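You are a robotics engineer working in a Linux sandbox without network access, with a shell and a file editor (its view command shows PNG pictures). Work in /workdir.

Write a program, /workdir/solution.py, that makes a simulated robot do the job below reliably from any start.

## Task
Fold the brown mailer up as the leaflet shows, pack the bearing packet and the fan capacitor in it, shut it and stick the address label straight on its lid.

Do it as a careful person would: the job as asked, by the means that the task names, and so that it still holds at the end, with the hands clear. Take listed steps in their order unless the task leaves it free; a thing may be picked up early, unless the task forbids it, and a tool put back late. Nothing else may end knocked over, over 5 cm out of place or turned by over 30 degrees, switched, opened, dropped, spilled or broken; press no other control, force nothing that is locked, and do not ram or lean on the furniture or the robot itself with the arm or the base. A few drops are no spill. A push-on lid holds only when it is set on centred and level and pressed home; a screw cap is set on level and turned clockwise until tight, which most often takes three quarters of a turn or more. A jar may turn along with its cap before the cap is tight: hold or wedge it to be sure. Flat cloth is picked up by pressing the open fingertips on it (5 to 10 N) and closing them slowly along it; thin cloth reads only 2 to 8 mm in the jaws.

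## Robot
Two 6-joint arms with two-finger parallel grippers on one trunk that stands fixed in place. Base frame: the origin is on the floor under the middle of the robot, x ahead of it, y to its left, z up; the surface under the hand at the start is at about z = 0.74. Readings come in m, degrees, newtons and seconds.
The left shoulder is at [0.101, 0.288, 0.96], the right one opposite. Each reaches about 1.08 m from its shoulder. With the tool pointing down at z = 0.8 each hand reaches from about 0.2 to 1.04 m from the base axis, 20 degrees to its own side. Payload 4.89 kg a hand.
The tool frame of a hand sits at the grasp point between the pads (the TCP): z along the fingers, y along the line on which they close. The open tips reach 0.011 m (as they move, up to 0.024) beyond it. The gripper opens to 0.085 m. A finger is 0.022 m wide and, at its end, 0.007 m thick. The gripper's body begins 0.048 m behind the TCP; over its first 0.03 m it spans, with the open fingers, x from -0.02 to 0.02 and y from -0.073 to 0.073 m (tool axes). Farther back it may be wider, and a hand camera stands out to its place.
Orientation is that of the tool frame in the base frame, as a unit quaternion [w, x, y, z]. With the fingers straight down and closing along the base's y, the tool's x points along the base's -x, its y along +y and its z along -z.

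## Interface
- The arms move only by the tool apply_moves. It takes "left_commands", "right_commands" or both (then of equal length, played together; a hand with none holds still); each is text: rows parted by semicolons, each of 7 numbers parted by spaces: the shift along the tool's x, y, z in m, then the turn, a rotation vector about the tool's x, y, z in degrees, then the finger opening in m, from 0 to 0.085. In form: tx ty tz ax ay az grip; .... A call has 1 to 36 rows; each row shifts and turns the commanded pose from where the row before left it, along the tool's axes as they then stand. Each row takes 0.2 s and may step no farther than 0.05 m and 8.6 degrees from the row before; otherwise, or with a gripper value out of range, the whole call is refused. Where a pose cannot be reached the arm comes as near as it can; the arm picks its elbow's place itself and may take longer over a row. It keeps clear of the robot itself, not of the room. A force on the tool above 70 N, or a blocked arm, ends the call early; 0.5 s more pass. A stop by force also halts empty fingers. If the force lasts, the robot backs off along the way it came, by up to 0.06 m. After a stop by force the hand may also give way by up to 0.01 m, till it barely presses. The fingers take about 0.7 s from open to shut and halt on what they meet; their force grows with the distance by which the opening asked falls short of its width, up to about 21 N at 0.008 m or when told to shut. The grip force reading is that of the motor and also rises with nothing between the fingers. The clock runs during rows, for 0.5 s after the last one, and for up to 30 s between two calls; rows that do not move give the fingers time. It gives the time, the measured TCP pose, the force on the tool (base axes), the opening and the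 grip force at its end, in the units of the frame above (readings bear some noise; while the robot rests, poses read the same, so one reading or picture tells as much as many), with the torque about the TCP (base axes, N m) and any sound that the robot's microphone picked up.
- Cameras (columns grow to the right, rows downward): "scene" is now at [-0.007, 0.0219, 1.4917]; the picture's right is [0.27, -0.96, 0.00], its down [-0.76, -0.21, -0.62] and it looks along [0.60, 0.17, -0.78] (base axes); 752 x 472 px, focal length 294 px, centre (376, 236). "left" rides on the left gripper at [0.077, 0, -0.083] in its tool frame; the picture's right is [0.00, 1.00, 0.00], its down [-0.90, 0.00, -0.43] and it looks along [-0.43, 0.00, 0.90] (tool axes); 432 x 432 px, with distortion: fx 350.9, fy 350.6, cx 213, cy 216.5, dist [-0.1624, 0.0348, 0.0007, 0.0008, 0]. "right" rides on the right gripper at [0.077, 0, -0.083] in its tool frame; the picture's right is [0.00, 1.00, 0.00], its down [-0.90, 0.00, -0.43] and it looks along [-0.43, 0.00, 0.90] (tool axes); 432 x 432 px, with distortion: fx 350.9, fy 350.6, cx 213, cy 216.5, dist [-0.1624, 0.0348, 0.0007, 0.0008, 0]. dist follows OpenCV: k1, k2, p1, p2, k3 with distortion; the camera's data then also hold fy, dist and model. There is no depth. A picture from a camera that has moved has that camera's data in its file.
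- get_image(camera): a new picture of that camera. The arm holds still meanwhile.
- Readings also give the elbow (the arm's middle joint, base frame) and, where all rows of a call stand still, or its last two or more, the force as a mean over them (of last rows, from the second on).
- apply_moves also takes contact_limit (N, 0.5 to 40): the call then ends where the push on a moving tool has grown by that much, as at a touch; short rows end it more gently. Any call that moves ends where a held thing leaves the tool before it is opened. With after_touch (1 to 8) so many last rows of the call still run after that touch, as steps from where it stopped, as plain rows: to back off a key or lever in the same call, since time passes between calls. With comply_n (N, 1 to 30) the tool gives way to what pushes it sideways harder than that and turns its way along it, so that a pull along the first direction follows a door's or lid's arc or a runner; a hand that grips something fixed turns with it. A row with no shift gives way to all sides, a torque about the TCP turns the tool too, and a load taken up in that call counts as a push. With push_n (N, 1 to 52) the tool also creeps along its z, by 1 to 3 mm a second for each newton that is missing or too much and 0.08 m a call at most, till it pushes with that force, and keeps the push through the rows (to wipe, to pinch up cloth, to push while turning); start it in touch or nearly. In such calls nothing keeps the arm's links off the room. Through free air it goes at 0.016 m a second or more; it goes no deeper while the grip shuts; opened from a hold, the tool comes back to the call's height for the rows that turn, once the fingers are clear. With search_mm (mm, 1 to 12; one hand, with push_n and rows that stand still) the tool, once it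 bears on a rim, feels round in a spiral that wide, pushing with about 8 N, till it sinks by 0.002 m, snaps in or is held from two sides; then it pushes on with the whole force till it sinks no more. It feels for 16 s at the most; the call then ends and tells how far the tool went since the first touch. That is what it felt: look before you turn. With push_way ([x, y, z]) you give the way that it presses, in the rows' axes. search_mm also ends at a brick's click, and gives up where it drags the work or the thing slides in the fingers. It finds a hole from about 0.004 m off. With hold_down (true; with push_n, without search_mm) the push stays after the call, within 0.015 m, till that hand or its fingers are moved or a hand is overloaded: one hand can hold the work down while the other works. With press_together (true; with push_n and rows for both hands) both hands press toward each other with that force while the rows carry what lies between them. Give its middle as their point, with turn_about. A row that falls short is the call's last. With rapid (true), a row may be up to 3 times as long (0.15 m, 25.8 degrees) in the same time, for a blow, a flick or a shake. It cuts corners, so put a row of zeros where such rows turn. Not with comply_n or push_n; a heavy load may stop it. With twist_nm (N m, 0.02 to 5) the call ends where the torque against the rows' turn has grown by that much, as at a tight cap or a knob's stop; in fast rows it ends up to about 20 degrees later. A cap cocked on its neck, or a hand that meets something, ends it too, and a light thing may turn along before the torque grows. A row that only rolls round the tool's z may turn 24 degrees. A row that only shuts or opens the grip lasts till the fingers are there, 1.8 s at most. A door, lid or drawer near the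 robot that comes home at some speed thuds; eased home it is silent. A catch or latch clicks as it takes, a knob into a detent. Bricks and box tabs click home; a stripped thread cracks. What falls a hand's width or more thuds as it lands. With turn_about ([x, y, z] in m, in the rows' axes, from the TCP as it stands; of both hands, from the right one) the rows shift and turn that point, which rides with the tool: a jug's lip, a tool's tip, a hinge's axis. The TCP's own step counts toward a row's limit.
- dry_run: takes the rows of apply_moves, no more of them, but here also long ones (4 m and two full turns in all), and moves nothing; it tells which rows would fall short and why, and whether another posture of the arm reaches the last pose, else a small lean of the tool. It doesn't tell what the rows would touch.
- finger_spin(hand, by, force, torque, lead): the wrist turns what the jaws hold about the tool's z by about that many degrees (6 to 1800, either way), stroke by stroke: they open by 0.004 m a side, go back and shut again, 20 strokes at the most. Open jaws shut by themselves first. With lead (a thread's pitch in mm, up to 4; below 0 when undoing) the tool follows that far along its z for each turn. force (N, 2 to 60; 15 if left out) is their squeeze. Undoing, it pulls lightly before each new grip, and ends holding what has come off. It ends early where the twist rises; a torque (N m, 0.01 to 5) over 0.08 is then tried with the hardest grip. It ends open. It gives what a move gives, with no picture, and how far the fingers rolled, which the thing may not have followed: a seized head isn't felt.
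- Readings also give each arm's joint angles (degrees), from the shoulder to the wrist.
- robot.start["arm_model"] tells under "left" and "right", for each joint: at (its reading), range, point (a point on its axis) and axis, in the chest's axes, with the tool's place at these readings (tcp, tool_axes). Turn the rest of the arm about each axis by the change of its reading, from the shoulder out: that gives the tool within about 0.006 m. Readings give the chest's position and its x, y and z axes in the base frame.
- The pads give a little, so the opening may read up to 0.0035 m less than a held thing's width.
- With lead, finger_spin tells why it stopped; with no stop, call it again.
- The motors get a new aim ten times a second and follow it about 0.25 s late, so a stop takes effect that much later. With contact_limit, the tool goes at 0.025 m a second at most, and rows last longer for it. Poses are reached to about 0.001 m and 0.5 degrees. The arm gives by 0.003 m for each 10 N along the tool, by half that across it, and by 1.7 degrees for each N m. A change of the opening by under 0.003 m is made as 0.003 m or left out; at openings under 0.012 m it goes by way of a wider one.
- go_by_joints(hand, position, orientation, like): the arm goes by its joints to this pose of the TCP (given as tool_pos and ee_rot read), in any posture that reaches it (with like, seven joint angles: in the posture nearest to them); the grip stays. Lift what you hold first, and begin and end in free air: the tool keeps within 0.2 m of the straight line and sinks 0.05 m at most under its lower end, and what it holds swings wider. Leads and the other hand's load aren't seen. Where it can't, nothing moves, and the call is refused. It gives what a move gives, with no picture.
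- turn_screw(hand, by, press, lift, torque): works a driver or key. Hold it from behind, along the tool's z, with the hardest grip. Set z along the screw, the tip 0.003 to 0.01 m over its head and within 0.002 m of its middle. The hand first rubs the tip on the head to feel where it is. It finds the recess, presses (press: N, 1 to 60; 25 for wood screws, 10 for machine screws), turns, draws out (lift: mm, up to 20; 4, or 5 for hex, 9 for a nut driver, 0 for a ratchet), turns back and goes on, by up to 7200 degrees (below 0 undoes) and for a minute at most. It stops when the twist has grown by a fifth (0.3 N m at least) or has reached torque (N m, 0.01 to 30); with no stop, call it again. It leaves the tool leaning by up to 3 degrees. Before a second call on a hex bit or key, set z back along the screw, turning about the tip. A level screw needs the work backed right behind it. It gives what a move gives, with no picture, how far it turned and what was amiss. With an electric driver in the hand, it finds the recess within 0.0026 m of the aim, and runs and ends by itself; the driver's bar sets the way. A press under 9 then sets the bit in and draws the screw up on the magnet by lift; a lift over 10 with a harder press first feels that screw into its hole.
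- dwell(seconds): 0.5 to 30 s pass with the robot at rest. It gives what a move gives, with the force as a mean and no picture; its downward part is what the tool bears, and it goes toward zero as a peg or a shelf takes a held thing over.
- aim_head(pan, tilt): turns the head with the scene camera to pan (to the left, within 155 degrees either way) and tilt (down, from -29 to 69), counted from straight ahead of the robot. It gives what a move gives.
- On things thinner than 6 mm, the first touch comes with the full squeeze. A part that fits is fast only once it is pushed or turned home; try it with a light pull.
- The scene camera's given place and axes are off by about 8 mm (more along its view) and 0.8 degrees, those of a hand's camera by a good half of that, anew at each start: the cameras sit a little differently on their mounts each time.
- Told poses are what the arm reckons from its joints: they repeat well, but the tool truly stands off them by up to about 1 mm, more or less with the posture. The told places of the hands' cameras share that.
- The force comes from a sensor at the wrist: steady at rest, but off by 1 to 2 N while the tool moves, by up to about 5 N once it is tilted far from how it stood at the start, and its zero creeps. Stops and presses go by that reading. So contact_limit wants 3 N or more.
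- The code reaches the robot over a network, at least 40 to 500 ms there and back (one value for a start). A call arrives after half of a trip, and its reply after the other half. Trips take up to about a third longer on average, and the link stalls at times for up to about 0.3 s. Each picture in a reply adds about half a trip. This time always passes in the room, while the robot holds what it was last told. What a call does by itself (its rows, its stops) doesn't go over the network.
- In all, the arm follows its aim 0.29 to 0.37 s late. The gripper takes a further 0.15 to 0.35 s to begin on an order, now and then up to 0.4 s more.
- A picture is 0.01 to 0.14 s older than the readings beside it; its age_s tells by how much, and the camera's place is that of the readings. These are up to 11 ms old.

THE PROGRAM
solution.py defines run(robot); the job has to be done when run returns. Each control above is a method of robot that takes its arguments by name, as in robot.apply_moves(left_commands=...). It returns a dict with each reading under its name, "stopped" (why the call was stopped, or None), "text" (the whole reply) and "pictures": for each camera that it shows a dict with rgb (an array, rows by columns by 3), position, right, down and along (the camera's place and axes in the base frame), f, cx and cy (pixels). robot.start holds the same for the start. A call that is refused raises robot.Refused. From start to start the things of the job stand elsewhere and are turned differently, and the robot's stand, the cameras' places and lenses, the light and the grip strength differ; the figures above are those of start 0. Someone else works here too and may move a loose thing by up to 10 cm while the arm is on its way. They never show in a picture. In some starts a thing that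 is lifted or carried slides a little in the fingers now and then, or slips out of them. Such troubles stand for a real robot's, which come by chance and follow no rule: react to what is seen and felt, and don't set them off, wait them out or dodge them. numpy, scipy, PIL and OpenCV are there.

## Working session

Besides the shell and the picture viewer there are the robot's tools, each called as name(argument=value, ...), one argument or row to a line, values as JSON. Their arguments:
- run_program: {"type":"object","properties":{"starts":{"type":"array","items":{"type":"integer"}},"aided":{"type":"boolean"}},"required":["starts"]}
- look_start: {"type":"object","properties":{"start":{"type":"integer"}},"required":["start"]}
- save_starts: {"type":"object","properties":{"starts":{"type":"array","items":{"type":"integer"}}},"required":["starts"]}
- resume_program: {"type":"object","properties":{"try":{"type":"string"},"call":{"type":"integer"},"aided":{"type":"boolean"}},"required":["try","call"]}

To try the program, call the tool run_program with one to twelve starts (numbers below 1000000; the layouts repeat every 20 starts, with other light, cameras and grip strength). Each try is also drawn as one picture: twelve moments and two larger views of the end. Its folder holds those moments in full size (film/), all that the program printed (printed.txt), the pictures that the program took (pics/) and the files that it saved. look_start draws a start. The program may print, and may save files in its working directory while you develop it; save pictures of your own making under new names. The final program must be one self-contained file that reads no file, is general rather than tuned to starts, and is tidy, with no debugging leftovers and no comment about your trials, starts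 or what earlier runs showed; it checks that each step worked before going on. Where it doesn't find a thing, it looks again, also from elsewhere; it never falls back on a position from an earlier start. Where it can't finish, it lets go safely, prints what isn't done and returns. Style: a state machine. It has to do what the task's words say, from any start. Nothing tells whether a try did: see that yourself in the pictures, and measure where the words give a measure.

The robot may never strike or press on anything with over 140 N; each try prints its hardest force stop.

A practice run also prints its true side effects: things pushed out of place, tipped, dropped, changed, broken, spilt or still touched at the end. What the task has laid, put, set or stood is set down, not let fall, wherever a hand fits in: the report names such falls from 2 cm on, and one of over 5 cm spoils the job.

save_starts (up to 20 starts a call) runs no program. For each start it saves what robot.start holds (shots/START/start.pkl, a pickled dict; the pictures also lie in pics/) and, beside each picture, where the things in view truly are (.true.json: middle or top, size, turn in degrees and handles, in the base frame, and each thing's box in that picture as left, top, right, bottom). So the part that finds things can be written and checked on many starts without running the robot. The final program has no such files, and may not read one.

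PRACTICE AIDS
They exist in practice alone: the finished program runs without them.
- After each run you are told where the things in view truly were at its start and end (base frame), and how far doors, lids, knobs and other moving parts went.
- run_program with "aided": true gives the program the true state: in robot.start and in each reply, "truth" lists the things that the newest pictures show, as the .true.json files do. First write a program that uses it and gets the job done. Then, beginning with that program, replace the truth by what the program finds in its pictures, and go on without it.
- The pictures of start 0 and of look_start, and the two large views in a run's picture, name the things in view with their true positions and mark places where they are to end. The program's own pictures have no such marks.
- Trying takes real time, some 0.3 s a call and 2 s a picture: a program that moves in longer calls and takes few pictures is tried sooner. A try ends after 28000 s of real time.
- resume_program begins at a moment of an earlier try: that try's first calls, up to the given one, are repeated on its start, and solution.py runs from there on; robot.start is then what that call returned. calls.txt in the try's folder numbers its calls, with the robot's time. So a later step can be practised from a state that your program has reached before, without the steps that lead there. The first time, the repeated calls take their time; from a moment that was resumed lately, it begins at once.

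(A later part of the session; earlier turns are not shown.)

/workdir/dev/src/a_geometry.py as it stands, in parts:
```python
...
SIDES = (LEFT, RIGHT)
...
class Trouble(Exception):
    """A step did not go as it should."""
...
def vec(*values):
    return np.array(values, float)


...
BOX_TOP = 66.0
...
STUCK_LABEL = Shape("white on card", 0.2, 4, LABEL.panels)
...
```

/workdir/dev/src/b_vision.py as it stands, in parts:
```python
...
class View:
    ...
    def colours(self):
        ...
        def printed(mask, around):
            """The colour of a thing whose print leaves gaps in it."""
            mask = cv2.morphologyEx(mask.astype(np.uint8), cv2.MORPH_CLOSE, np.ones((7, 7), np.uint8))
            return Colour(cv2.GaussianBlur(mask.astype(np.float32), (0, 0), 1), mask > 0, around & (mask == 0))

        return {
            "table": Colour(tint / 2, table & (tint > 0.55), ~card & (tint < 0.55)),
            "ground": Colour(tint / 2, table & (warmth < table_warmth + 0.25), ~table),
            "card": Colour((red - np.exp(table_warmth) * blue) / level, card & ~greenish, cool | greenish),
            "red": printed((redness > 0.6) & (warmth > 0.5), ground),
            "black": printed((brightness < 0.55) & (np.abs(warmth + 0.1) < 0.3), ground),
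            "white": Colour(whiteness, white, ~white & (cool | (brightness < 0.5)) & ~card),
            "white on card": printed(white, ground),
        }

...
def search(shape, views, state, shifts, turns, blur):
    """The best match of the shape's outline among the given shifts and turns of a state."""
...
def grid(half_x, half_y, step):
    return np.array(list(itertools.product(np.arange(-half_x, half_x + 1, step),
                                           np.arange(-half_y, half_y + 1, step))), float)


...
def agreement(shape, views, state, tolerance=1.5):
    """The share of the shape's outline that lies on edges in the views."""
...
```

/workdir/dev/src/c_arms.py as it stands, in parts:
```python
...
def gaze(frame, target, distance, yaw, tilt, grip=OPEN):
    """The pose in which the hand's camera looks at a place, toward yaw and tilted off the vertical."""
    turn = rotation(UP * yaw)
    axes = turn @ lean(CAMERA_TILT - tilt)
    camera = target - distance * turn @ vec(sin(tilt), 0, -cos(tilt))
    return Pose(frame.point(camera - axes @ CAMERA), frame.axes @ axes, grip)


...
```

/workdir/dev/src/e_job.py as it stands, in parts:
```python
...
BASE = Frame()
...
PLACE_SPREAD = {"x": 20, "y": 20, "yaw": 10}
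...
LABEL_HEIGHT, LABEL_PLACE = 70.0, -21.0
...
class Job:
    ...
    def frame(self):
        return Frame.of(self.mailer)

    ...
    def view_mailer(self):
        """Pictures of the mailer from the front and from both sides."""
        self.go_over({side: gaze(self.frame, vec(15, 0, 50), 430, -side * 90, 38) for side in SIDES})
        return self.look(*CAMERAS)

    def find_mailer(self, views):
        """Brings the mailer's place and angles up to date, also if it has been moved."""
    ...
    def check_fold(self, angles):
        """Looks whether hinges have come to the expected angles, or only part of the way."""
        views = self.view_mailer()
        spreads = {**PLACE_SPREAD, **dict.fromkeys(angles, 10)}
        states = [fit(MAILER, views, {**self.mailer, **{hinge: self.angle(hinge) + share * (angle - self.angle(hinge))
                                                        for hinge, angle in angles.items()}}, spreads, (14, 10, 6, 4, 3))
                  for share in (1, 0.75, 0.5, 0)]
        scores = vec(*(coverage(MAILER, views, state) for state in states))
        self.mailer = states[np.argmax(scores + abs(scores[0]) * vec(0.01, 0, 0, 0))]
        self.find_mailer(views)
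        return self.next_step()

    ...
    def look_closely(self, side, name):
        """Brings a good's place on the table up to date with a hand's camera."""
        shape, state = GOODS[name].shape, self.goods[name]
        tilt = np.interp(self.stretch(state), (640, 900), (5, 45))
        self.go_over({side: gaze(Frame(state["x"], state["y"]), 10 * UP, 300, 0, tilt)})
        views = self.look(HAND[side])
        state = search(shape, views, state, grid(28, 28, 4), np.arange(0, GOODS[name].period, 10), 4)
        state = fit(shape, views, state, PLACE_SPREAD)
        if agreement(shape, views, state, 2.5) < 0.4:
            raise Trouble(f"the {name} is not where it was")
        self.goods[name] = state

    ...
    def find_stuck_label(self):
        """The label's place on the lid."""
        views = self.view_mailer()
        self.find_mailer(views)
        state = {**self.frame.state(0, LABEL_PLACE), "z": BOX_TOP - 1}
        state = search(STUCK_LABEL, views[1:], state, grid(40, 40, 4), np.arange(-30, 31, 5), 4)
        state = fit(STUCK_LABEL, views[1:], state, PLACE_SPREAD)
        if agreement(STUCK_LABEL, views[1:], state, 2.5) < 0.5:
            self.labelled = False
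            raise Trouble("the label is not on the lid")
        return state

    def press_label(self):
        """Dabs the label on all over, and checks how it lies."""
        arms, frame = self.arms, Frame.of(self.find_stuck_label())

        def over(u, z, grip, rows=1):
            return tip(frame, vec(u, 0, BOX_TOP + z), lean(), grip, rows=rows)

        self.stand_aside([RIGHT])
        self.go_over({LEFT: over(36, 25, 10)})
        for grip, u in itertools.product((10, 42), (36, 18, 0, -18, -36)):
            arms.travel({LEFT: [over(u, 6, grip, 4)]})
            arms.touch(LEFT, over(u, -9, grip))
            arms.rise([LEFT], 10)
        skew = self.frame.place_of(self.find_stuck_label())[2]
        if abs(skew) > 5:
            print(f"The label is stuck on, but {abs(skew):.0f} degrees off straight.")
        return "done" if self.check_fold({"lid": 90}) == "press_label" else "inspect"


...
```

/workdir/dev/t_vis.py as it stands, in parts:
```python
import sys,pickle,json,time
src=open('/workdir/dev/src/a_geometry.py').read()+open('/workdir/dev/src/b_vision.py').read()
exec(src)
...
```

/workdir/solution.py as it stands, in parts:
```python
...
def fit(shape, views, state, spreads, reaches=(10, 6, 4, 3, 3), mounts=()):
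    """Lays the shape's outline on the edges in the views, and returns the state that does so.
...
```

View /workdir/dev/v.png

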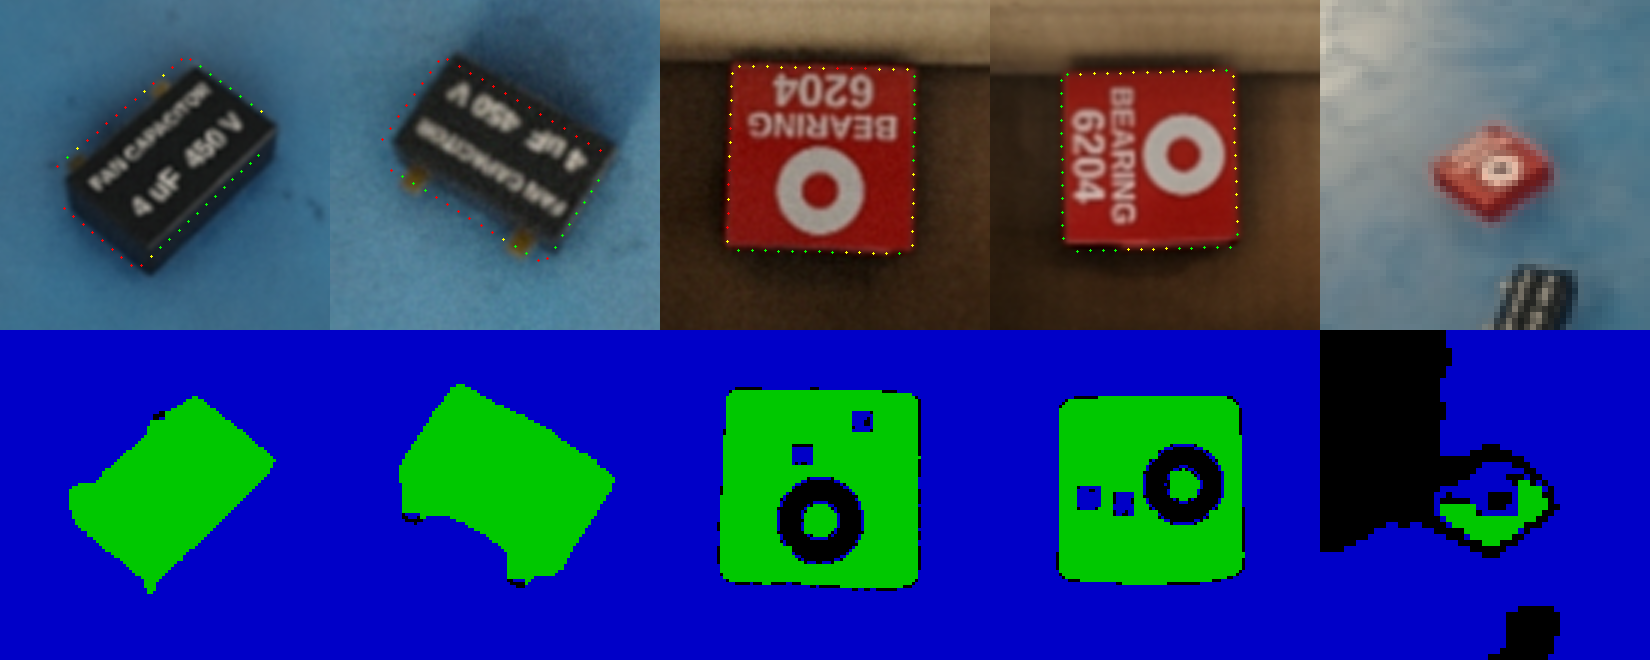

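```bash
cd /workdir; python3 - <<'E'
def rep(a,b,n=1):
    global s
    assert s.count(a)==n,(a,s.count(a));s=s.replace(a,b)
p='dev/src/b_vision.py';s=open(p).read()
rep("printed((redness > 0.6) & (warmth > 0.5), ground)","printed((redness > 0.45) & (red - green > 0.3 * level), ground)")
rep("printed((brightness < 0.55) & (np.abs(warmth + 0.1) < 0.3), ground)","printed((brightness < 0.55) & (warmth > 0.8 * table_warmth) & (warmth < 0.2), ground)")
open(p,'w').write(s)
E
dev/tva "close box" 054 057 069 | sed 's/p0[0-9]* //g'; python3 dev/tv.py spot 054 057 069 | cut -c1-110| sed 's/ | / /g'
```

```text
--- close
054_0 bea -0,1,1 a1.00 | bea -0,0,-0 a1.00 | fan 0,-3,-0 a1.00
054_2 fan -4,-4,-0 a0.70 | bea -0,-1,-0 a1.00 | fan -3,-2,-1 a0.89
054_6 bea 1,0,-0 a1.00
054_7 fan 4,-4,-0 a0.59 | fan 3,-3,-2 a0.70
057_0 bea -0,0,0 a1.00 | bea -1,1,0 a1.00 | fan 1,-4,-1 a0.98
057_5 bea -1,-1,-0 a1.00 | fan 3,1,1 a0.73
057_6 bea 1,0,-0 a1.00
069_10 bea -1,-2,0 a1.00 | fan 4,-3,1 a0.70
069_11 bea -0,-1,-0 a1.00 | fan -5,-1,-1 a0.68
069_12 bea -1,-0,0 a1.00 | fan -3,3,-0 a0.84
069_13 bea 0,-1,-0 a1.00 | bea 0,-1,-0 a1.00 | fan 4,2,0 a0.89
069_14 bea 0,-1,-0 a1.00 | bea 1,-0,-0 a1.00 | bea 1,-0,0 a0.98 | fan 1,-3,1 a0.86
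069_8 fan 1,-4,1 a0.77 | fan 1,-4,1 a0.77 | bea 0,-1,-0 a1.00 | bea 0,-2,-1 a1.00 | fan -3,-2,0 a0.73
--- box
054_0 | bea -1,0,-1 a0.94 | bea -1,-1,-0 a0.92 fan 3,-1,-1 a0.75
054_2 bea -0,-3,0 a1.00 | bea 0,-2,-1 a1.00 fan -5,-1,0 a1.00 | bea -0,-2,-1 a0.98 fan -4,-0,1 a1.00
054_7 bea -0,-2,1 a1.00 | bea 0,-2,0 a1.00 fan 2,1,-0 a0.80
057_0 | bea -1,1,-0 a0.81 | bea -1,1,0 a0.94 fan 3,-1,-2 a0.86
057_5 bea -1,-1,1 a1.00 | bea -1,-1,-1 a0.94 fan 2,-0,0 a0.93
057_8 | | | p0260
069_10 bea 0,-1,-0 a1.00 | bea -1,-0,0 a0.85 fan 2,-1,-1 a0.84
069_11 bea 0,-2,0 a1.00 | bea -0,-1,-1 a0.96 fan -4,-1,1 a0.84
069_12 bea -0,-2,0 a1.00 | bea -0,-1,0 a0.96 fan -4,-2,-0 a0.98
069_13 bea 1,-0,-1 a0.96 | bea 1,-1,-1 a0.79 fan 4,-1,2 a0.91
069_14 bea 1,-1,-1 a0.90 | bea 1,-2,0 a0.92 | bea 0,-1,-0 a0.85 fan -4,-1,1 a0.89
069_8 bea -0,-2,0 a1.00 | bea 0,-1,0 a1.00 fan -4,-1,-0 a0.82 | bea 0,-1,0 a1.00 fan -4,-2,0 a0.77
054_start0 b:p0013FAR 8 b:p0019FAR 8 b:p0196FAR 5 1 5 7
054_start2 2 4 2 4 2 1 2 2 2 1 2 1 1
054_start6 4 2 4 3 3 6 3 2 5 10 3 3 3 3
054_start7 2 5 2 5 2 5 3 5 5
057_start0 b:p0013FAR 8 b:p0019FAR 8 b:p0177FAR 5 3 1 5
057_start1 2 5 3 5 2 5 3 8 3 6 3 6 3 6 3 9 3 9 3 9 3 9 3 9
057_start5 3 2 3 2 3 2 3 2 2
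057_start6 4 2 4 4 2 10 2 10 2 10 2 3 2 3 2 10 2 10 2 3 2 10 2 3
057_start8 3 12 2 9 2 6 2 12 1 4 1 9 2 17 1 6 1 17 1 13 1 6 2 12
057_start9 2 7 2 7 2 9 1 11 1 9 1 11 2 7 1 11 2 9 1 11 1 11 2 11
069_start10 3 5 3 3 3 3 3 5 5
069_start11 4 2 4 2 2 1 4 1 2
069_start12 1 2 1 2 1 2 2 2 1 2 4
069_start13 3 3 3 5 2 5 2 5 1 6 13
069_start14 1 8 1 8 2 8 2 8 2 8 2 8 8 8
069_start8 3 12 2 9 2 14 3 3 2 3 2 3 3
```

```bash
cd /workdir; python3 - <<'E'
def rep(a,b,n=1):
    global s
    assert s.count(a)==n,(a,s.count(a));s=s.replace(a,b)
p='dev/src/e_job.py';s=open(p).read()
rep("grid(28, 28, 4)","grid(40, 40, 4)")
a=s.index("        views = self.view_mailer()\n        self.find_mailer(views)\n        state = {**self.frame.state(0, LABEL_PLACE)");b=s.index("    def press_label")
s=s[:a]+'''        for tilt in (38, 15):
            views = self.view_mailer(tilt)
            self.find_mailer(views)
            state = {**self.frame.state(0, LABEL_PLACE), "z": BOX_TOP - 1}
            state = search(STUCK_LABEL, views[1:], state, grid(40, 40, 4), np.arange(-30, 31, 5), 4)
            state = fit(STUCK_LABEL, views[1:], state, PLACE_SPREAD)
            if max(agreement(STUCK_LABEL, [view], state, 2.5) for view in views[1:]) > 0.55:
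                return state
        self.labelled = False
        raise Trouble("the label is not on the lid")

'''+s[b:]
open(p,'w').write(s)
E
python3 - <<'E'
exec(open('/workdir/dev/off.py').read())
for t in (38,30,25,15): print(t,[gaze(BASE, vec(15, 0, 50), 430, -side * 90, t).point for side in SIDES])
E
```

```text
38 [array([  15. ,  171.6, 1064.5]), array([  15. , -171.6, 1064.5])]
30 [array([  15. ,  131.7, 1085.7]), array([  15. , -131.7, 1085.7])]
25 [array([  15. ,  105.5, 1096. ]), array([  15. , -105.5, 1096. ])]
15 [array([  15. ,   50.7, 1109.7]), array([  15. ,  -50.7, 1109.7])]
```

```bash
cd /workdir; wc -l dev/src/*.py; grep -n "view_mailer" -r dev/src dev/tv.py; cat dev/mk; ls runs | tail -20
```

```text
  190 dev/src/a_geometry.py
  243 dev/src/b_vision.py
  176 dev/src/c_arms.py
  162 dev/src/d_plan.py
  884 dev/src/e_job.py
 1655 total
dev/src/e_job.py:128:    def view_mailer(self):
dev/src/e_job.py:158:        views = self.view_mailer()
dev/src/e_job.py:247:            self.find_mailer(self.view_mailer())
dev/src/e_job.py:253:            self.find_mailer(self.view_mailer())
dev/src/e_job.py:854:            views = self.view_mailer(tilt)
dev/tv.py:9:    def view_mailer(s): return s.views
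dev/tv.py:34:        vs=load(run,fn_=('view_mailer',))
#!/bin/bash
# mk [clean|resume-state-file [experiment.py]]: builds solution.py
cd /workdir; cat dev/src/*.py > solution.py
if [ "$1" != clean ]; then cat dev/hook.py >> solution.py; [ -n "$1" ] && echo "_RESUME='$(realpath $1)'" >> solution.py; [ -n "$2" ] && cat $2 >> solution.py; fi
python3 -m pyflakes solution.py 2>/dev/null | head; python3 -c "exec(open('/workdir/solution.py').read())"
057_start9
058_start6
059_start6
060_start6
061_start6
062_start9
063_start9
064_start6
065_start6
066_start6
067_start9
068_start1
068_start6
068_start9
069_start10
069_start11
069_start12
069_start13
069_start14
069_start8
```

```bash
cd /workdir; cat dev/src/e_job.py
```

```text
# ---------------------------------------------------------------- the job

BASE = Frame()
CAMERAS = ("scene", "left", "right")
HAND_CAMERA_ERROR = (4, 4, 5, 0.5, 0.5, 0.5, 0.5)
SCENE_CAMERA_ERROR = (8, 8, 12, 0.8, 0.8, 0.8, 0.5)
PLACE_SPREAD = {"x": 20, "y": 20, "yaw": 10}
GRIP_HEIGHT, CARRY_HEIGHT = 8.0, 85.0
LABEL_HEIGHT, LABEL_PLACE = 70.0, -21.0
EARS = [(name, side) for side in SIDES for name in ("front ear", "back ear")]


def lid_point(slope, out, v=0.0, below=0.0):
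    """A point `out` from the lid's hinge and `below` its plane, with the lid at a slope over the opening."""
    return LID_HINGE + vec(-out * cos(slope) - below * sin(slope), v, out * sin(slope) - below * cos(slope))


class Job:
    """A state machine. Each state is a method that returns the name of the next."""

    MOST_VISITS, MOST_TROUBLES = 12, 5

    def __init__(self, robot):
        self.arms = Arms(robot)
        self.mounts = {camera: np.zeros(7) for camera in CAMERAS}
        self.gains = {camera: np.ones(3) for camera in CAMERAS}
        chest = 1000 * np.array(robot.start["chest position"])
        self.shoulders = {side: chest + 1000 * np.array(robot.start["arm_model"][HAND[side]]["point"][0])
                          for side in SIDES}
        self.state = "survey"
        self.visits, self.troubles = Counter(), Counter()
        self.table = None
        self.site = None
        self.mailer = None
        self.goods = {}
        self.locked = set()
        self.packed = set()
        self.label = None
        self.stationed = False
        self.pressed_home = False
        self.label_grip = None
        self.labelled = False

    def run(self):
        while self.state != "done":
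            self.visits[self.state] += 1
            stuck = self.state != "inspect" and self.visits[self.state] > self.MOST_VISITS
            if stuck or self.troubles[self.state] >= self.MOST_TROUBLES:
                print(f"Gave up at '{self.state}'. Not done: {', '.join(self.left_to_do())}.")
                break
            try:
                self.state = getattr(self, self.state)()
            except Trouble as trouble:
                print(f"{self.state}: {trouble}")
                self.troubles[self.state] += 1
                self.let_go()
                self.state = "inspect" if self.label else "survey"
        self.release_label()
        self.let_go()

    def left_to_do(self):
        parts = {"folding": len(self.locked) == 2, **{f"packing the {name}": name in self.packed for name in GOODS},
                 "shutting": self.is_shut(), "labelling": self.labelled}
        return [part for part, done in parts.items() if not done]

    def let_go(self):
        """Frees both hands and takes them out of the way."""
        for action in (self.loosen, self.stand_aside):
            try:
                action()
            except Trouble as trouble:
                print(f"letting go: {trouble}")

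    def loosen(self):
        for side in SIDES:
            self.arms.resume_from_reading(side)
        self.arms.move({side: [Pose(grip=min(self.arms.width(side) + 14, OPEN), rows=4)] for side in SIDES})
        self.arms.rise(SIDES, 30)

    # ------------------------------------------------------------ looking

    @property
    def frame(self):
        return Frame.of(self.mailer)

    @property
    def depth(self):
        """How far the middle of the mailer's bottom lies behind the table's edge."""
        return self.table.place_of(self.mailer)[0]

    def angle(self, hinge):
        return self.mailer.get(hinge, 0.0)

    def is_shut(self):
        return self.pressed_home and self.angle("tuck") > 65 and self.slope < 12

    def look(self, *cameras):
        return [View(self.arms.call("get_image", camera=camera)["pictures"][camera], self.mounts[camera],
                     self.gains[camera]) for camera in cameras]

    def go_over(self, poses, slack=150):
        """Takes hands to poses by a way that leads over everything on the table."""
        height = TABLE + (275 if self.mailer and self.angle("back") > 10 and not self.is_shut() else 170)

        def aloft(side, point):
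            shoulder = self.shoulders[side][:2]
            share = min(1, EASY_REACH / np.linalg.norm(point[:2] - shoulder))
            return point if point[2] > height - 5 else vec(*shoulder + share * (point[:2] - shoulder), height)

        self.arms.travel({side: [Pose(aloft(side, self.arms.point(side))), pose._replace(point=aloft(side, pose.point)),
                                 pose._replace(rows=2)] for side, pose in poses.items()}, slack=slack)

    def stretch(self, state):
        """How far a thing is from the shoulder of the hand that is nearest to it."""
        return np.linalg.norm((state["x"], state["y"]) - self.shoulders[self.nearest_hand(state)][:2])

    def stand_aside(self, sides=SIDES):
        self.go_over({side: tip(BASE, (480, side * 520, 290), lean(), OPEN) for side in sides})

    def descend(self, poses):
        """Lowers open hands round something, and stops short if a fingertip comes down on it."""
        for side in poses:
            self.arms.resume_from_reading(side)
        self.arms.move({side: [pose] for side, pose in poses.items()}, step=4, contact_limit=8)

    def view_mailer(self):
        """Pictures of the mailer from the front and from both sides."""
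        self.go_over({side: gaze(self.frame, vec(15, 0, 50), 430, -side * 90, 38) for side in SIDES})
        return self.look(*CAMERAS)

    def find_mailer(self, views):
        """Brings the mailer's place and angles up to date, also if it has been moved."""
        spreads = {**PLACE_SPREAD, **{hinge: 6 for hinge in MAILER.panels if abs(self.angle(hinge)) > 1}}
        if "back" in spreads:
            spreads.update(lid=10, tuck=6)
        if self.is_shut():
            spreads = PLACE_SPREAD
            self.mailer.update(front=90, back=90, lid=90, tuck=90)
        state = fit(MAILER, views, self.mailer, spreads)
        if agreement(MAILER, views, state) < 0.55:
            guess = search(MAILER, views, self.mailer, grid(140, 140, 10), np.arange(-45, 46, 5), 9)
            state = max(state, fit(MAILER, views, guess, spreads), key=lambda each: agreement(MAILER, views, each))
        if max(agreement(MAILER, [view], state, 2.5) for view in views) < 0.45:
            raise Trouble("the mailer is not to be seen as expected")
        self.mailer = state

    def confirm_mailer(self):
        """A last look from where the hands are, before they go down to the mailer."""
        before = self.frame
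        self.find_mailer(self.look(*CAMERAS))
        if np.abs(before.place_of(self.mailer)).max() > 12:
            raise Trouble("the mailer has been moved")

    def check_fold(self, angles):
        """Looks whether hinges have come to the expected angles, or only part of the way."""
        views = self.view_mailer()
        spreads = {**PLACE_SPREAD, **dict.fromkeys(angles, 10)}
        states = [fit(MAILER, views, {**self.mailer, **{hinge: self.angle(hinge) + share * (angle - self.angle(hinge))
                                                        for hinge, angle in angles.items()}}, spreads, (14, 10, 6, 4, 3))
                  for share in (1, 0.75, 0.5, 0)]
        scores = vec(*(coverage(MAILER, views, state) for state in states))
        self.mailer = states[np.argmax(scores + abs(scores[0]) * vec(0.01, 0, 0, 0))]
        self.find_mailer(views)
        return self.next_step()

    def find_good(self, name):
        """Spots a good on the table; if the head's camera does not show it, the hands' cameras look too."""
        shape = GOODS[name].shape
        state = spot(shape, self.look("scene"), self.table)
        for side, across in itertools.product(SIDES, (150, 450)):
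            if state is None:
                self.stand_aside([-side])
                self.go_over({side: gaze(self.table, vec(200, side * across, 0), 520, 0, 15)})
                state = spot(shape, self.look(HAND[side], "scene"), self.table)
        if state is None:
            raise Trouble(f"the {name} is not to be seen")
        self.goods[name] = state

    def find_label(self):
        """Looks for the label where it was last seen, and else on all that stands on the table."""
        if self.label and self.look_for_label(self.label):
            return
        islands = sorted(self.survey_site().islands(), key=lambda state: np.hypot(state["x"], state["y"]))
        if not any(self.look_for_label(state) for state in islands if np.hypot(state["x"], state["y"]) < 1100):
            raise Trouble("the label is not to be seen")

    def look_for_label(self, near):
        """Tells whether the label lies near a place. Its u points away from its free end, which faces the robot."""
        side = self.nearest_hand(near)
        self.go_over({side: gaze(Frame(near["x"], near["y"]), LABEL_HEIGHT * UP, 330, 0, 25)})
        views = self.look(HAND[side])
        state = search(LABEL, views, {**near, "z": LABEL_HEIGHT}, grid(120, 120, 5), np.arange(0, 180, 6), 4)
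        state = fit(LABEL, views, state, PLACE_SPREAD)
        if agreement(LABEL, views, state, 2) < 0.5:
            return False
        self.label = {**state, "yaw": wrap(state["yaw"], 180)}
        return True

    def survey_site(self):
        self.stand_aside()
        views = self.look(*CAMERAS)
        self.find_mailer(views[:1])
        for name in GOODS.keys() - self.packed:
            state = spot(GOODS[name].shape, views, self.table)
            if state:
                self.goods[name] = fit(GOODS[name].shape, views, state, PLACE_SPREAD, (4, 3, 3))
            else:
                self.find_good(name)
        return Site(self.table, views, self.mailer, {name: self.goods[name] for name in GOODS.keys() - self.packed})

    # ------------------------------------------------------------ states: finding the way

    def survey(self):
        """Finds the blank, sets the cameras right by it, and finds the table's edge."""
        self.stand_aside()
        if self.visits["survey"] > 1:
            self.arms.call("aim_head", pan=20 * (-1) ** self.visits["survey"], tilt=50)
        views = self.look("scene")
        state = search(MAILER, views, BASE.state(650), grid(300, 450, 25), np.arange(0, 360, 10), 18)
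        state = search(MAILER, views, state, grid(24, 24, 6), np.arange(-9, 10, 3), 7)
        middle = Frame(*Frame.of(state).point(BALANCE * ALONG)[:2])
        for outward, distance, yaw, tilt in ((170, 380, 60, 5), (130, 330, 0, 15), (0, 480, -75, 25)):
            self.go_over({side: gaze(middle, vec(-30, side * outward, 0), distance, side * yaw, tilt) for side in SIDES})
            views += self.look("left", "right")
        errors = []
        for camera, mount in self.mounts.items():
            mount[:] = 0
            errors.append((mount, SCENE_CAMERA_ERROR if camera == "scene" else HAND_CAMERA_ERROR))
        state = fit(MAILER, views, state, PLACE_SPREAD, (30, 20, 12, 8, 5, 4, 3, 3), errors)
        if agreement(MAILER, views, state) < 0.55:
            raise Trouble("the blank is not to be seen")
        edge = search(TABLE_EDGE, views[:1], middle.state(-170), grid(200, 0, 4), np.arange(-20, 21), 8)
        edge = fit(TABLE_EDGE, views, edge, {"x": 20, "yaw": 5})
        if agreement(TABLE_EDGE, views, edge) < 0.3:
            raise Trouble("the table's edge is not to be seen")
        for camera, mount in self.mounts.items():
            self.gains[camera] *= colour_gain([view for view in views if view.mount is mount], state)
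        self.mailer = state
        self.table = Frame.of(edge)
        self.find_label()
        return "bring_to_edge"

    def inspect(self):
        try:
            self.find_mailer(self.view_mailer())
        except Trouble:
            self.stand_aside()
            views = self.look("scene")
            self.mailer = search(MAILER, views, self.mailer, grid(300, 400, 16), np.arange(-60, 61, 10), 12)
            self.find_mailer(views)
            self.find_mailer(self.view_mailer())
        return self.next_step()

    def next_step(self):
        """The first step of the job that is not yet done."""
        if len(self.locked) < 2:
            at_edge = abs(self.depth - OVERHANG_DEPTH) < 4 and abs(wrap(self.mailer["yaw"] - self.table.yaw)) < 1.2
            if self.angle("back") < 10 and not at_edge:
                return "bring_to_edge"
            if not self.locked:
                if self.angle("back") < 79:
                    return "fold_back_wall"
                if self.angle("front") < 79:
                    return "fold_front_wall"
                if min(map(self.angle, EARS)) < 65:
                    return "fold_ears"
            return "fold_side_wall"
        if self.slope > 70 and (self.depth < BOX_DEPTH - 15 or len(self.packed) == len(GOODS) and not self.stationed):
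            return "move_box"
        if len(self.packed) < len(GOODS):
            return "pack"
        if not self.is_shut():
            trapped = self.slope < 62 and min(self.angle(("wing", side)) for side in SIDES) > 75
            return "shut_lid" if trapped else "fold_wings"
        if not self.labelled:
            return "lay_label" if self.label_grip else "peel_label"
        return "press_label"

    # ------------------------------------------------------------ states: sliding the blank to the edge

    def bring_to_edge(self):
        """Slides the blank, a stroke at a time, till it juts over the edge with its lid away from it."""
        site = self.site = self.survey_site()
        u, v, yaw = self.table.place_of(self.mailer)
        pushable = abs(yaw) < 15 and CORNER[1] * abs(sin(yaw)) - 4 < u - OVERHANG_DEPTH < 115
        handy = [name for name, state in site.goods.items() if self.stretch(state) < EASY_REACH]
        roomy = len(handy) == len(site.goods) and folding_room(site, handy, vec(v))[0] > 0
        if pushable and roomy and abs(self.mailer["y"] - 40) < 175:
            goal = np.linspace((u, v, yaw), (OVERHANG_DEPTH - PLAY, v, 0), 12)
            self.slide(PUSH, [self.table.state(*place) for place in goal])
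            return "inspect"
        for count in range(len(handy), -1, -1):
            for staying in itertools.combinations(handy, count):
                strokes = plan_slide(site, self.mailer, staying, self.shoulders)
                if strokes and count < len(site.goods):
                    self.park(min(site.goods.keys() - staying, key=lambda name: site.goods[name]["x"]), site, strokes)
                elif strokes:
                    self.slide(*strokes[0])
                if strokes:
                    return "bring_to_edge"
        raise Trouble("there is no room to turn the blank")

    def slide(self, cage, states):
        """Sets the fingertips into two corners of the blank and leads it through these states."""
        arms = self.arms
        axes = lean(yaw=0 if abs(cage.easy) < 90 else 180)

        def fingers(state, side, height, gap=0.0, rows=1):
< truncated lines 311-604 >
...90 + side * 20, GOODS[name].period) - side * 20)

    @staticmethod
    def gripping(name, frame, place, spare=None, rows=1):
        """The pose of a hand round a good that stands at a place, opened by `spare` more than its length."""
        good = GOODS[name]
        pose = tip(frame, place + GRIP_HEIGHT * UP, lean(good.lean), good.length, rows=rows)
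        return pose._replace(grip=None if spare is None else good.length + spare)

    def pick(self, side, name):
        """Grips a good across its length and lifts it a little."""
        arms, shape = self.arms, GOODS[name].shape

        def over(z, spare, rows=1):
            return self.gripping(name, self.grip_frame(side, name), z * UP, spare, rows)

        self.go_over({side: over(55, 24)}, slack=6)
        views = self.look(HAND[side])
        state = fit(shape, views, self.goods[name], PLACE_SPREAD, (20, 12, 8, 5))
        if agreement(shape, views, state, 3) < 0.3:
            raise Trouble(f"the {name} is not where it was")
        self.goods[name] = state
        arms.travel({side: [over(26, 24, 2)]})
        self.descend({side: over(0, 24)})
        arms.move({side: [over(0, 8, 2), over(0, -9, 5)]})
        self.carry(side, name, [over(15, None, 3)])

    def holds(self, side, name):
        return abs(self.arms.width(side) - GOODS[name].length) < 5

    def carry(self, side, name, way):
        """Takes a good along a way, and checks at each bend that it is still in the fingers."""
        for pose in way:
            if self.holds(side, name):
                self.arms.travel({side: [pose]}, step=25)
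        if not self.holds(side, name):
            raise Trouble(f"the {name} is not in the fingers")

    def carry_over(self, side, name, frame, place):
        """Carries a good to above a place, over the box's walls and round its upright lid."""
        goal = self.gripping(name, frame, vec(*place[:2], CARRY_HEIGHT), rows=2)
        start, end = (self.frame.local(point) for point in (self.arms.point(side), goal.point))
        bends = [start[:2]]
        if self.locked:
            outer, order = (start, 1) if abs(start[1]) + start[0] > abs(end[1]) + end[0] else (end, -1)
            flank = np.copysign(max(abs(outer[1]), 270), outer[1])
            round_lid = [(outer[0], flank), (-30, flank)] if outer[0] > -30 else []
            bends += (round_lid + [(-30, 0)])[::order]
        way = [Pose(self.frame.point((*bend, end[2])), goal.axes if index else None) for index, bend in enumerate(bends)]
        self.carry(side, name, way + [goal])

    def set_down(self, side, name, frame, place, shove=0.0):
        """Lowers a good onto a place till it touches, slides it on along u by `shove` and lets it go."""
        arms = self.arms
        self.carry(side, name, [self.gripping(name, frame, place + 28 * UP, rows=5)])
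        touched = arms.touch(side, self.gripping(name, frame, place - 4 * UP))
        if touched and arms.point(side)[2] > self.gripping(name, frame, place).point[2] + 12:
            raise Trouble(f"the {name} came down on something")
        arms.move({side: [Pose(arms.point(side) + frame.axes @ (shove, 0, 0.7)),
                          Pose(grip=GOODS[name].length + 9.0, rows=4)]}, step=3)
        self.goods[name] = frame.state(place[0] + shove, place[1], 90)
        arms.rise([side], 110)

    def put_on_table(self, side, name, frame):
        self.carry_over(side, name, frame, np.zeros(3))
        self.set_down(side, name, frame, np.zeros(3))

    def stow(self, side, name):
        berth = vec(*GOODS[name].berth, CARD)
        self.carry_over(side, name, self.frame, berth)
        self.confirm_mailer()
        self.carry(side, name, [self.gripping(name, self.frame, vec(*berth[:2], BOX_TOP + 10))])
        self.set_down(side, name, self.frame, berth, GOODS[name].shove)

    # ------------------------------------------------------------ states: shutting

    @property
    def slope(self):
        """The angle between the lid and the box's opening."""
        return 180 - self.angle("back") - self.angle("lid")

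    def fold_wings(self):
        """Pinches both wings, folds them in and lowers the lid till the side walls trap them."""
        arms, start = self.arms, self.slope

        def on_wing(side, slope, angle, grip, out=80, rows=1):
            place = lid_point(slope, out, side * (WING_HINGE + 30 * cos(angle)), 30 * sin(angle))
            return tip(self.frame, place, lean_out(side, slope - 90, 0, angle - 90), max(grip, CARD), rows=rows)._replace(grip=grip)

        wings = {side: self.angle(("wing", side)) + 3 for side in SIDES}
        self.go_over({side: on_wing(side, start, wings[side], 30, 150) for side in SIDES}, slack=6)
        arms.travel({side: [on_wing(side, start, wings[side], 30)] for side in SIDES}, step=15)
        arms.move({side: [on_wing(side, start, wings[side], 0, rows=6)] for side in SIDES})
        if not all(1.5 < arms.width(side) < 5 for side in SIDES):
            raise Trouble("the wings are not in the fingers")
        arms.move({side: [on_wing(side, max(start, 75), angle, 0) for angle in np.linspace(wings[side], 95, 19)]
                   for side in SIDES})
        arms.move({side: [on_wing(side, slope, 95 if slope > 45 else 91, 0) for slope in np.linspace(max(start, 75), 33, 13)]
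                   for side in SIDES})
        arms.wait(6)
        arms.move({side: [on_wing(side, 33, 91, 14, out, 4) for out in (80, 135, 160)] for side in SIDES})
        arms.travel({side: [tip(self.frame, vec(-80, side * 170, 200), lean_out(side, -25, 15))] for side in SIDES})
        return self.check_fold({"lid": 37, ("wing", LEFT): 87, ("wing", RIGHT): 87})

    def shut_lid(self):
        """Bends the tuck flap, guides it in behind the front wall and presses the lid home."""
        if self.slope > 28:
            self.bend_tuck(LEFT)
            self.guide_tuck(RIGHT)
        else:
            self.go_over({RIGHT: self.on_lid(RIGHT, 40)})
        self.press_lid(RIGHT)
        return self.check_fold({"lid": 180 - self.angle("back"), "tuck": 90})

    def on_lid(self, side, slope, gap=0.0):
        axes, normal = lean_out(side, 25, 15, -90), vec(sin(slope), 0, cos(slope))
        return tip(self.frame, lid_point(slope, 80, side * 40, -CARD / 2 - gap - tip_radius(axes, normal)), axes)

    def bend_tuck(self, side):
        """Pushes the tuck flap's edge toward the lid's hinge, with the other hand behind the box."""
        arms, frame = self.arms, self.frame
        backing = lean_out(-side, 25, 45)
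        behind = vec(HALF_DEPTH + CARD / 2 + tip_radius(backing, ALONG), 0, 56)
        start, bent = self.slope, self.angle("tuck")

        def on_edge(slope, bend, gap=0.0):
            edge = lid_point(slope, LID + TUCK * cos(bend), below=TUCK * sin(bend))
            tilt = np.interp(bend, (0, 6, 22, 48, 75, 108), (0, 0, 8, 22, 36, 50))
            return tip(frame, edge, lean(slope + 7 - tilt), 40, at=(-PAD_HALF_WIDTH - gap, 0, -16))

        self.go_over({side: tip(frame, vec(-110, side * 60, 260), lean(10), 40),
                      -side: tip(frame, vec(60, -side * 170, 200), lean_out(-side, 10, 30))})
        arms.travel({side: [on_edge(start, bent, 40), on_edge(start, bent, 10)._replace(rows=3)],
                     -side: [tip(frame, vec(110, -side * 100, 130), backing), tip(frame, behind + 15 * ALONG, backing),
                             tip(frame, behind, backing, rows=4)]})
        free = arms.force(side)
        chord = frame.axes @ vec(-cos(start), 0, sin(start))
        for gap in np.arange(7.5, -12, -1.5):
            arms.move({side: [on_edge(start, bent, gap)]})
            if (arms.force(side) - free) @ chord > (5 if bent < 20 else 2):
                break
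        else:
            raise Trouble("the tuck flap's edge is not to be felt")
        path = ((48, 3), (42, 4), (37, 6), (39, 22), (41, 35), (42, 48), (42, 60), (42, 75), (41, 90), (40, 100), (39, 108))
        arms.move({side: [on_edge(slope, bend, gap * max(0, 1 - bend / 90) - 0.5) for slope, bend in path if bend > bent]},
                  step=5)
        arms.wait(3)

    def guide_tuck(self, side):
        """Lowers the lid while the other hand's finger, on the front wall, serves as a shoehorn."""
        arms, frame = self.arms, self.frame

        def shoehorn(tilt, u=-55.0, z=61.0, rows=1):
            return tip(frame, vec(u, 0, z), lean(tilt), 40, at=(-PAD_HALF_WIDTH, 0, 0), rows=rows)

        arms.move({-side: [shoehorn(-2, z=70, rows=4), shoehorn(-2, rows=4)]})
        arms.travel({side: [tip(frame, vec(110, side * 40, 130), lean_out(side, 25, 35, -20)),
                            self.on_lid(side, 50, 25), self.on_lid(side, 45)]})
        for slope, tilt in ((35, -4), (28, -8), (20, -12), (12, -12)):
            arms.move({side: [self.on_lid(side, slope)], -side: [shoehorn(tilt)]}, step=4)
            if np.linalg.norm(arms.force(side)) > 25:
                raise Trouble("the tuck flap jams")
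        arms.move({-side: [shoehorn(-12, -68, 72, 4), tip(frame, vec(-110, -side * 60, 140), lean(-10), 40)]})

    def press_lid(self, side):
        """Presses the lid down till it stops, and feels whether that is level with the walls."""
        arms = self.arms
        arms.move({side: [self.on_lid(side, slope) for slope in (12, 6, 2)]}, step=3)
        arms.touch(side, self.on_lid(side, -8), 6)
        self.pressed_home = arms.point(side)[2] < self.on_lid(side, -1).point[2]
        arms.wait(5)
        arms.move({side: [self.on_lid(side, 8), self.on_lid(side, 30)]}, step=5)

    # ------------------------------------------------------------ states: labelling

    @staticmethod
    def pinching(side, turn):
        """The axes of a hand with one finger above the label's end and one below, turned in the label's plane."""
        return rotation(vec(sin(30), 0, cos(30)) * turn) @ lean_out(side, -60, 0, -90)

    def peel_label(self):
        """Peels the label off its feeder by its free end, from straight ahead if the arm has room for that."""
        self.find_label()
        arms, frame, side = self.arms, Frame.of(self.label), self.nearest_hand(self.label)

        def at(u, z, grip, rows=1):
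            return tip(frame, vec(u, 0, z), self.pinching(side, turn), grip, rows=rows)

        for turn in side * vec(0, 15, 28, -28):
            if arms.can_follow(side, [at(-100, 200, 34), at(-100, 120, 34), at(-70, 70, 34), at(-29, 75, 34)]):
                break
        self.go_over({side: at(-90, 130, 34)}, slack=6)
        if agreement(LABEL, self.look(HAND[side]), self.label, 4) < 0.3:
            raise Trouble("the label has been moved")
        arms.travel({side: [at(-62, 75, 34, 3), at(-29, 75, 34, 8)]})
        arms.move({side: [at(-29, 75, grip, 2) for grip in (28, 22, 16, 10, 0, 0, 0)]})
        self.label_grip = side, turn
        arms.kept_shut.add(side)
        arms.move({side: [at(-29, 84, 0, 5), at(-35, 112, 0, 10), at(-60, 160, 0, 8)]})
        return "lay_label"

    def look_at_held_label(self, side, turn):
        """Holds the label over the lid. Tells the hand's turn that sets it straight, and its shift in the fingers."""
        for yaw, tilt in ((90, 12), (120, 30), (90, 45)):
            frame, pinch = self.frame, vec(-15, LABEL_PLACE, 130)
            self.go_over({side: tip(frame, pinch, self.pinching(side, turn)),
                          -side: gaze(frame, vec(15, LABEL_PLACE, 110), 280, side * yaw, tilt)})
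            views = self.look(HAND[-side])
            hanging = {**frame.state(*pinch[:2]), "z": pinch[2], "pitch": LABEL_DROOP}
            state = search(HELD_LABEL, views, hanging, grid(20, 20, 4), (0,), 4)
            state = fit(HELD_LABEL, views, state, {"x": 10, "y": 10, "pitch": 5, "label": 10}, (20, 12, 8, 5, 4, 3))
            if agreement(HELD_LABEL, views, state, 2.5) > 0.45:
                self.find_mailer(views)
                u, v, _ = frame.place_of(state) - pinch * (1, 1, 0)
                return turn - state["label"], rotation(-UP * state["label"]) @ vec(u / cos(LABEL_DROOP), v, 0)
        self.release_label()
        raise Trouble("the label is not in the fingers")

    def release_label(self):
        self.label_grip = None
        self.arms.kept_shut.clear()

    def lay_label(self):
        """Sets the label's far end on the lid, pins it with the other hand and draws the fingers off it."""
        side = self.label_grip[0]
        turn, shift = self.look_at_held_label(*self.label_grip)
        arms, frame = self.arms, self.frame
        pressing, free = lean_out(-side, 15, 15, -90), LABEL_FREE - 1 + shift[0]

        def at(z, grip=0.0, back=0.0, rows=3):
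            z += 0.1 * abs(turn)
            u = 45 - np.sqrt(free ** 2 - min(z - BOX_TOP, 0.75 * free) ** 2) - back
            return tip(frame, vec(u, LABEL_PLACE - shift[1], z), self.pinching(side, turn), grip, rows=rows)

        def on_lid(z):
            return tip(frame, vec(25, LABEL_PLACE, z + tip_radius(pressing, UP)), pressing)

        arms.travel({side: [at(z) for z in (130, 120, 110, 100, 90, 80, 75)]})
        arms.travel({-side: [tip(frame, vec(50, LABEL_PLACE - side * 30, 170), pressing), on_lid(BOX_TOP + 8)]})
        arms.touch(-side, on_lid(BOX_TOP - 8))
        self.release_label()
        self.labelled = True
        arms.move({side: [at(78, 8, 0, 4), at(78, 8, 12, 4), at(78, 8, 30, 6), at(100, 8, 70, 6)]})
        arms.rise([-side], 30)
        self.stand_aside([side])
        return "press_label"

    def find_stuck_label(self):
        """The label's place on the lid."""
        for tilt in (38, 15):
            views = self.view_mailer(tilt)
            self.find_mailer(views)
            state = {**self.frame.state(0, LABEL_PLACE), "z": BOX_TOP - 1}
            state = search(STUCK_LABEL, views[1:], state, grid(40, 40, 4), np.arange(-30, 31, 5), 4)
            state = fit(STUCK_LABEL, views[1:], state, PLACE_SPREAD)
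            if max(agreement(STUCK_LABEL, [view], state, 2.5) for view in views[1:]) > 0.55:
                return state
        self.labelled = False
        raise Trouble("the label is not on the lid")

    def press_label(self):
        """Dabs the label on all over, and checks how it lies."""
        arms, frame = self.arms, Frame.of(self.find_stuck_label())

        def over(u, z, grip, rows=1):
            return tip(frame, vec(u, 0, BOX_TOP + z), lean(), grip, rows=rows)

        self.stand_aside([RIGHT])
        self.go_over({LEFT: over(36, 25, 10)})
        for grip, u in itertools.product((10, 42), (36, 18, 0, -18, -36)):
            arms.travel({LEFT: [over(u, 6, grip, 4)]})
            arms.touch(LEFT, over(u, -9, grip))
            arms.rise([LEFT], 10)
        skew = self.frame.place_of(self.find_stuck_label())[2]
        if abs(skew) > 5:
            print(f"The label is stuck on, but {abs(skew):.0f} degrees off straight.")
        return "done" if self.check_fold({"lid": 90}) == "press_label" else "inspect"


def run(robot):
    Job(robot).run()
```

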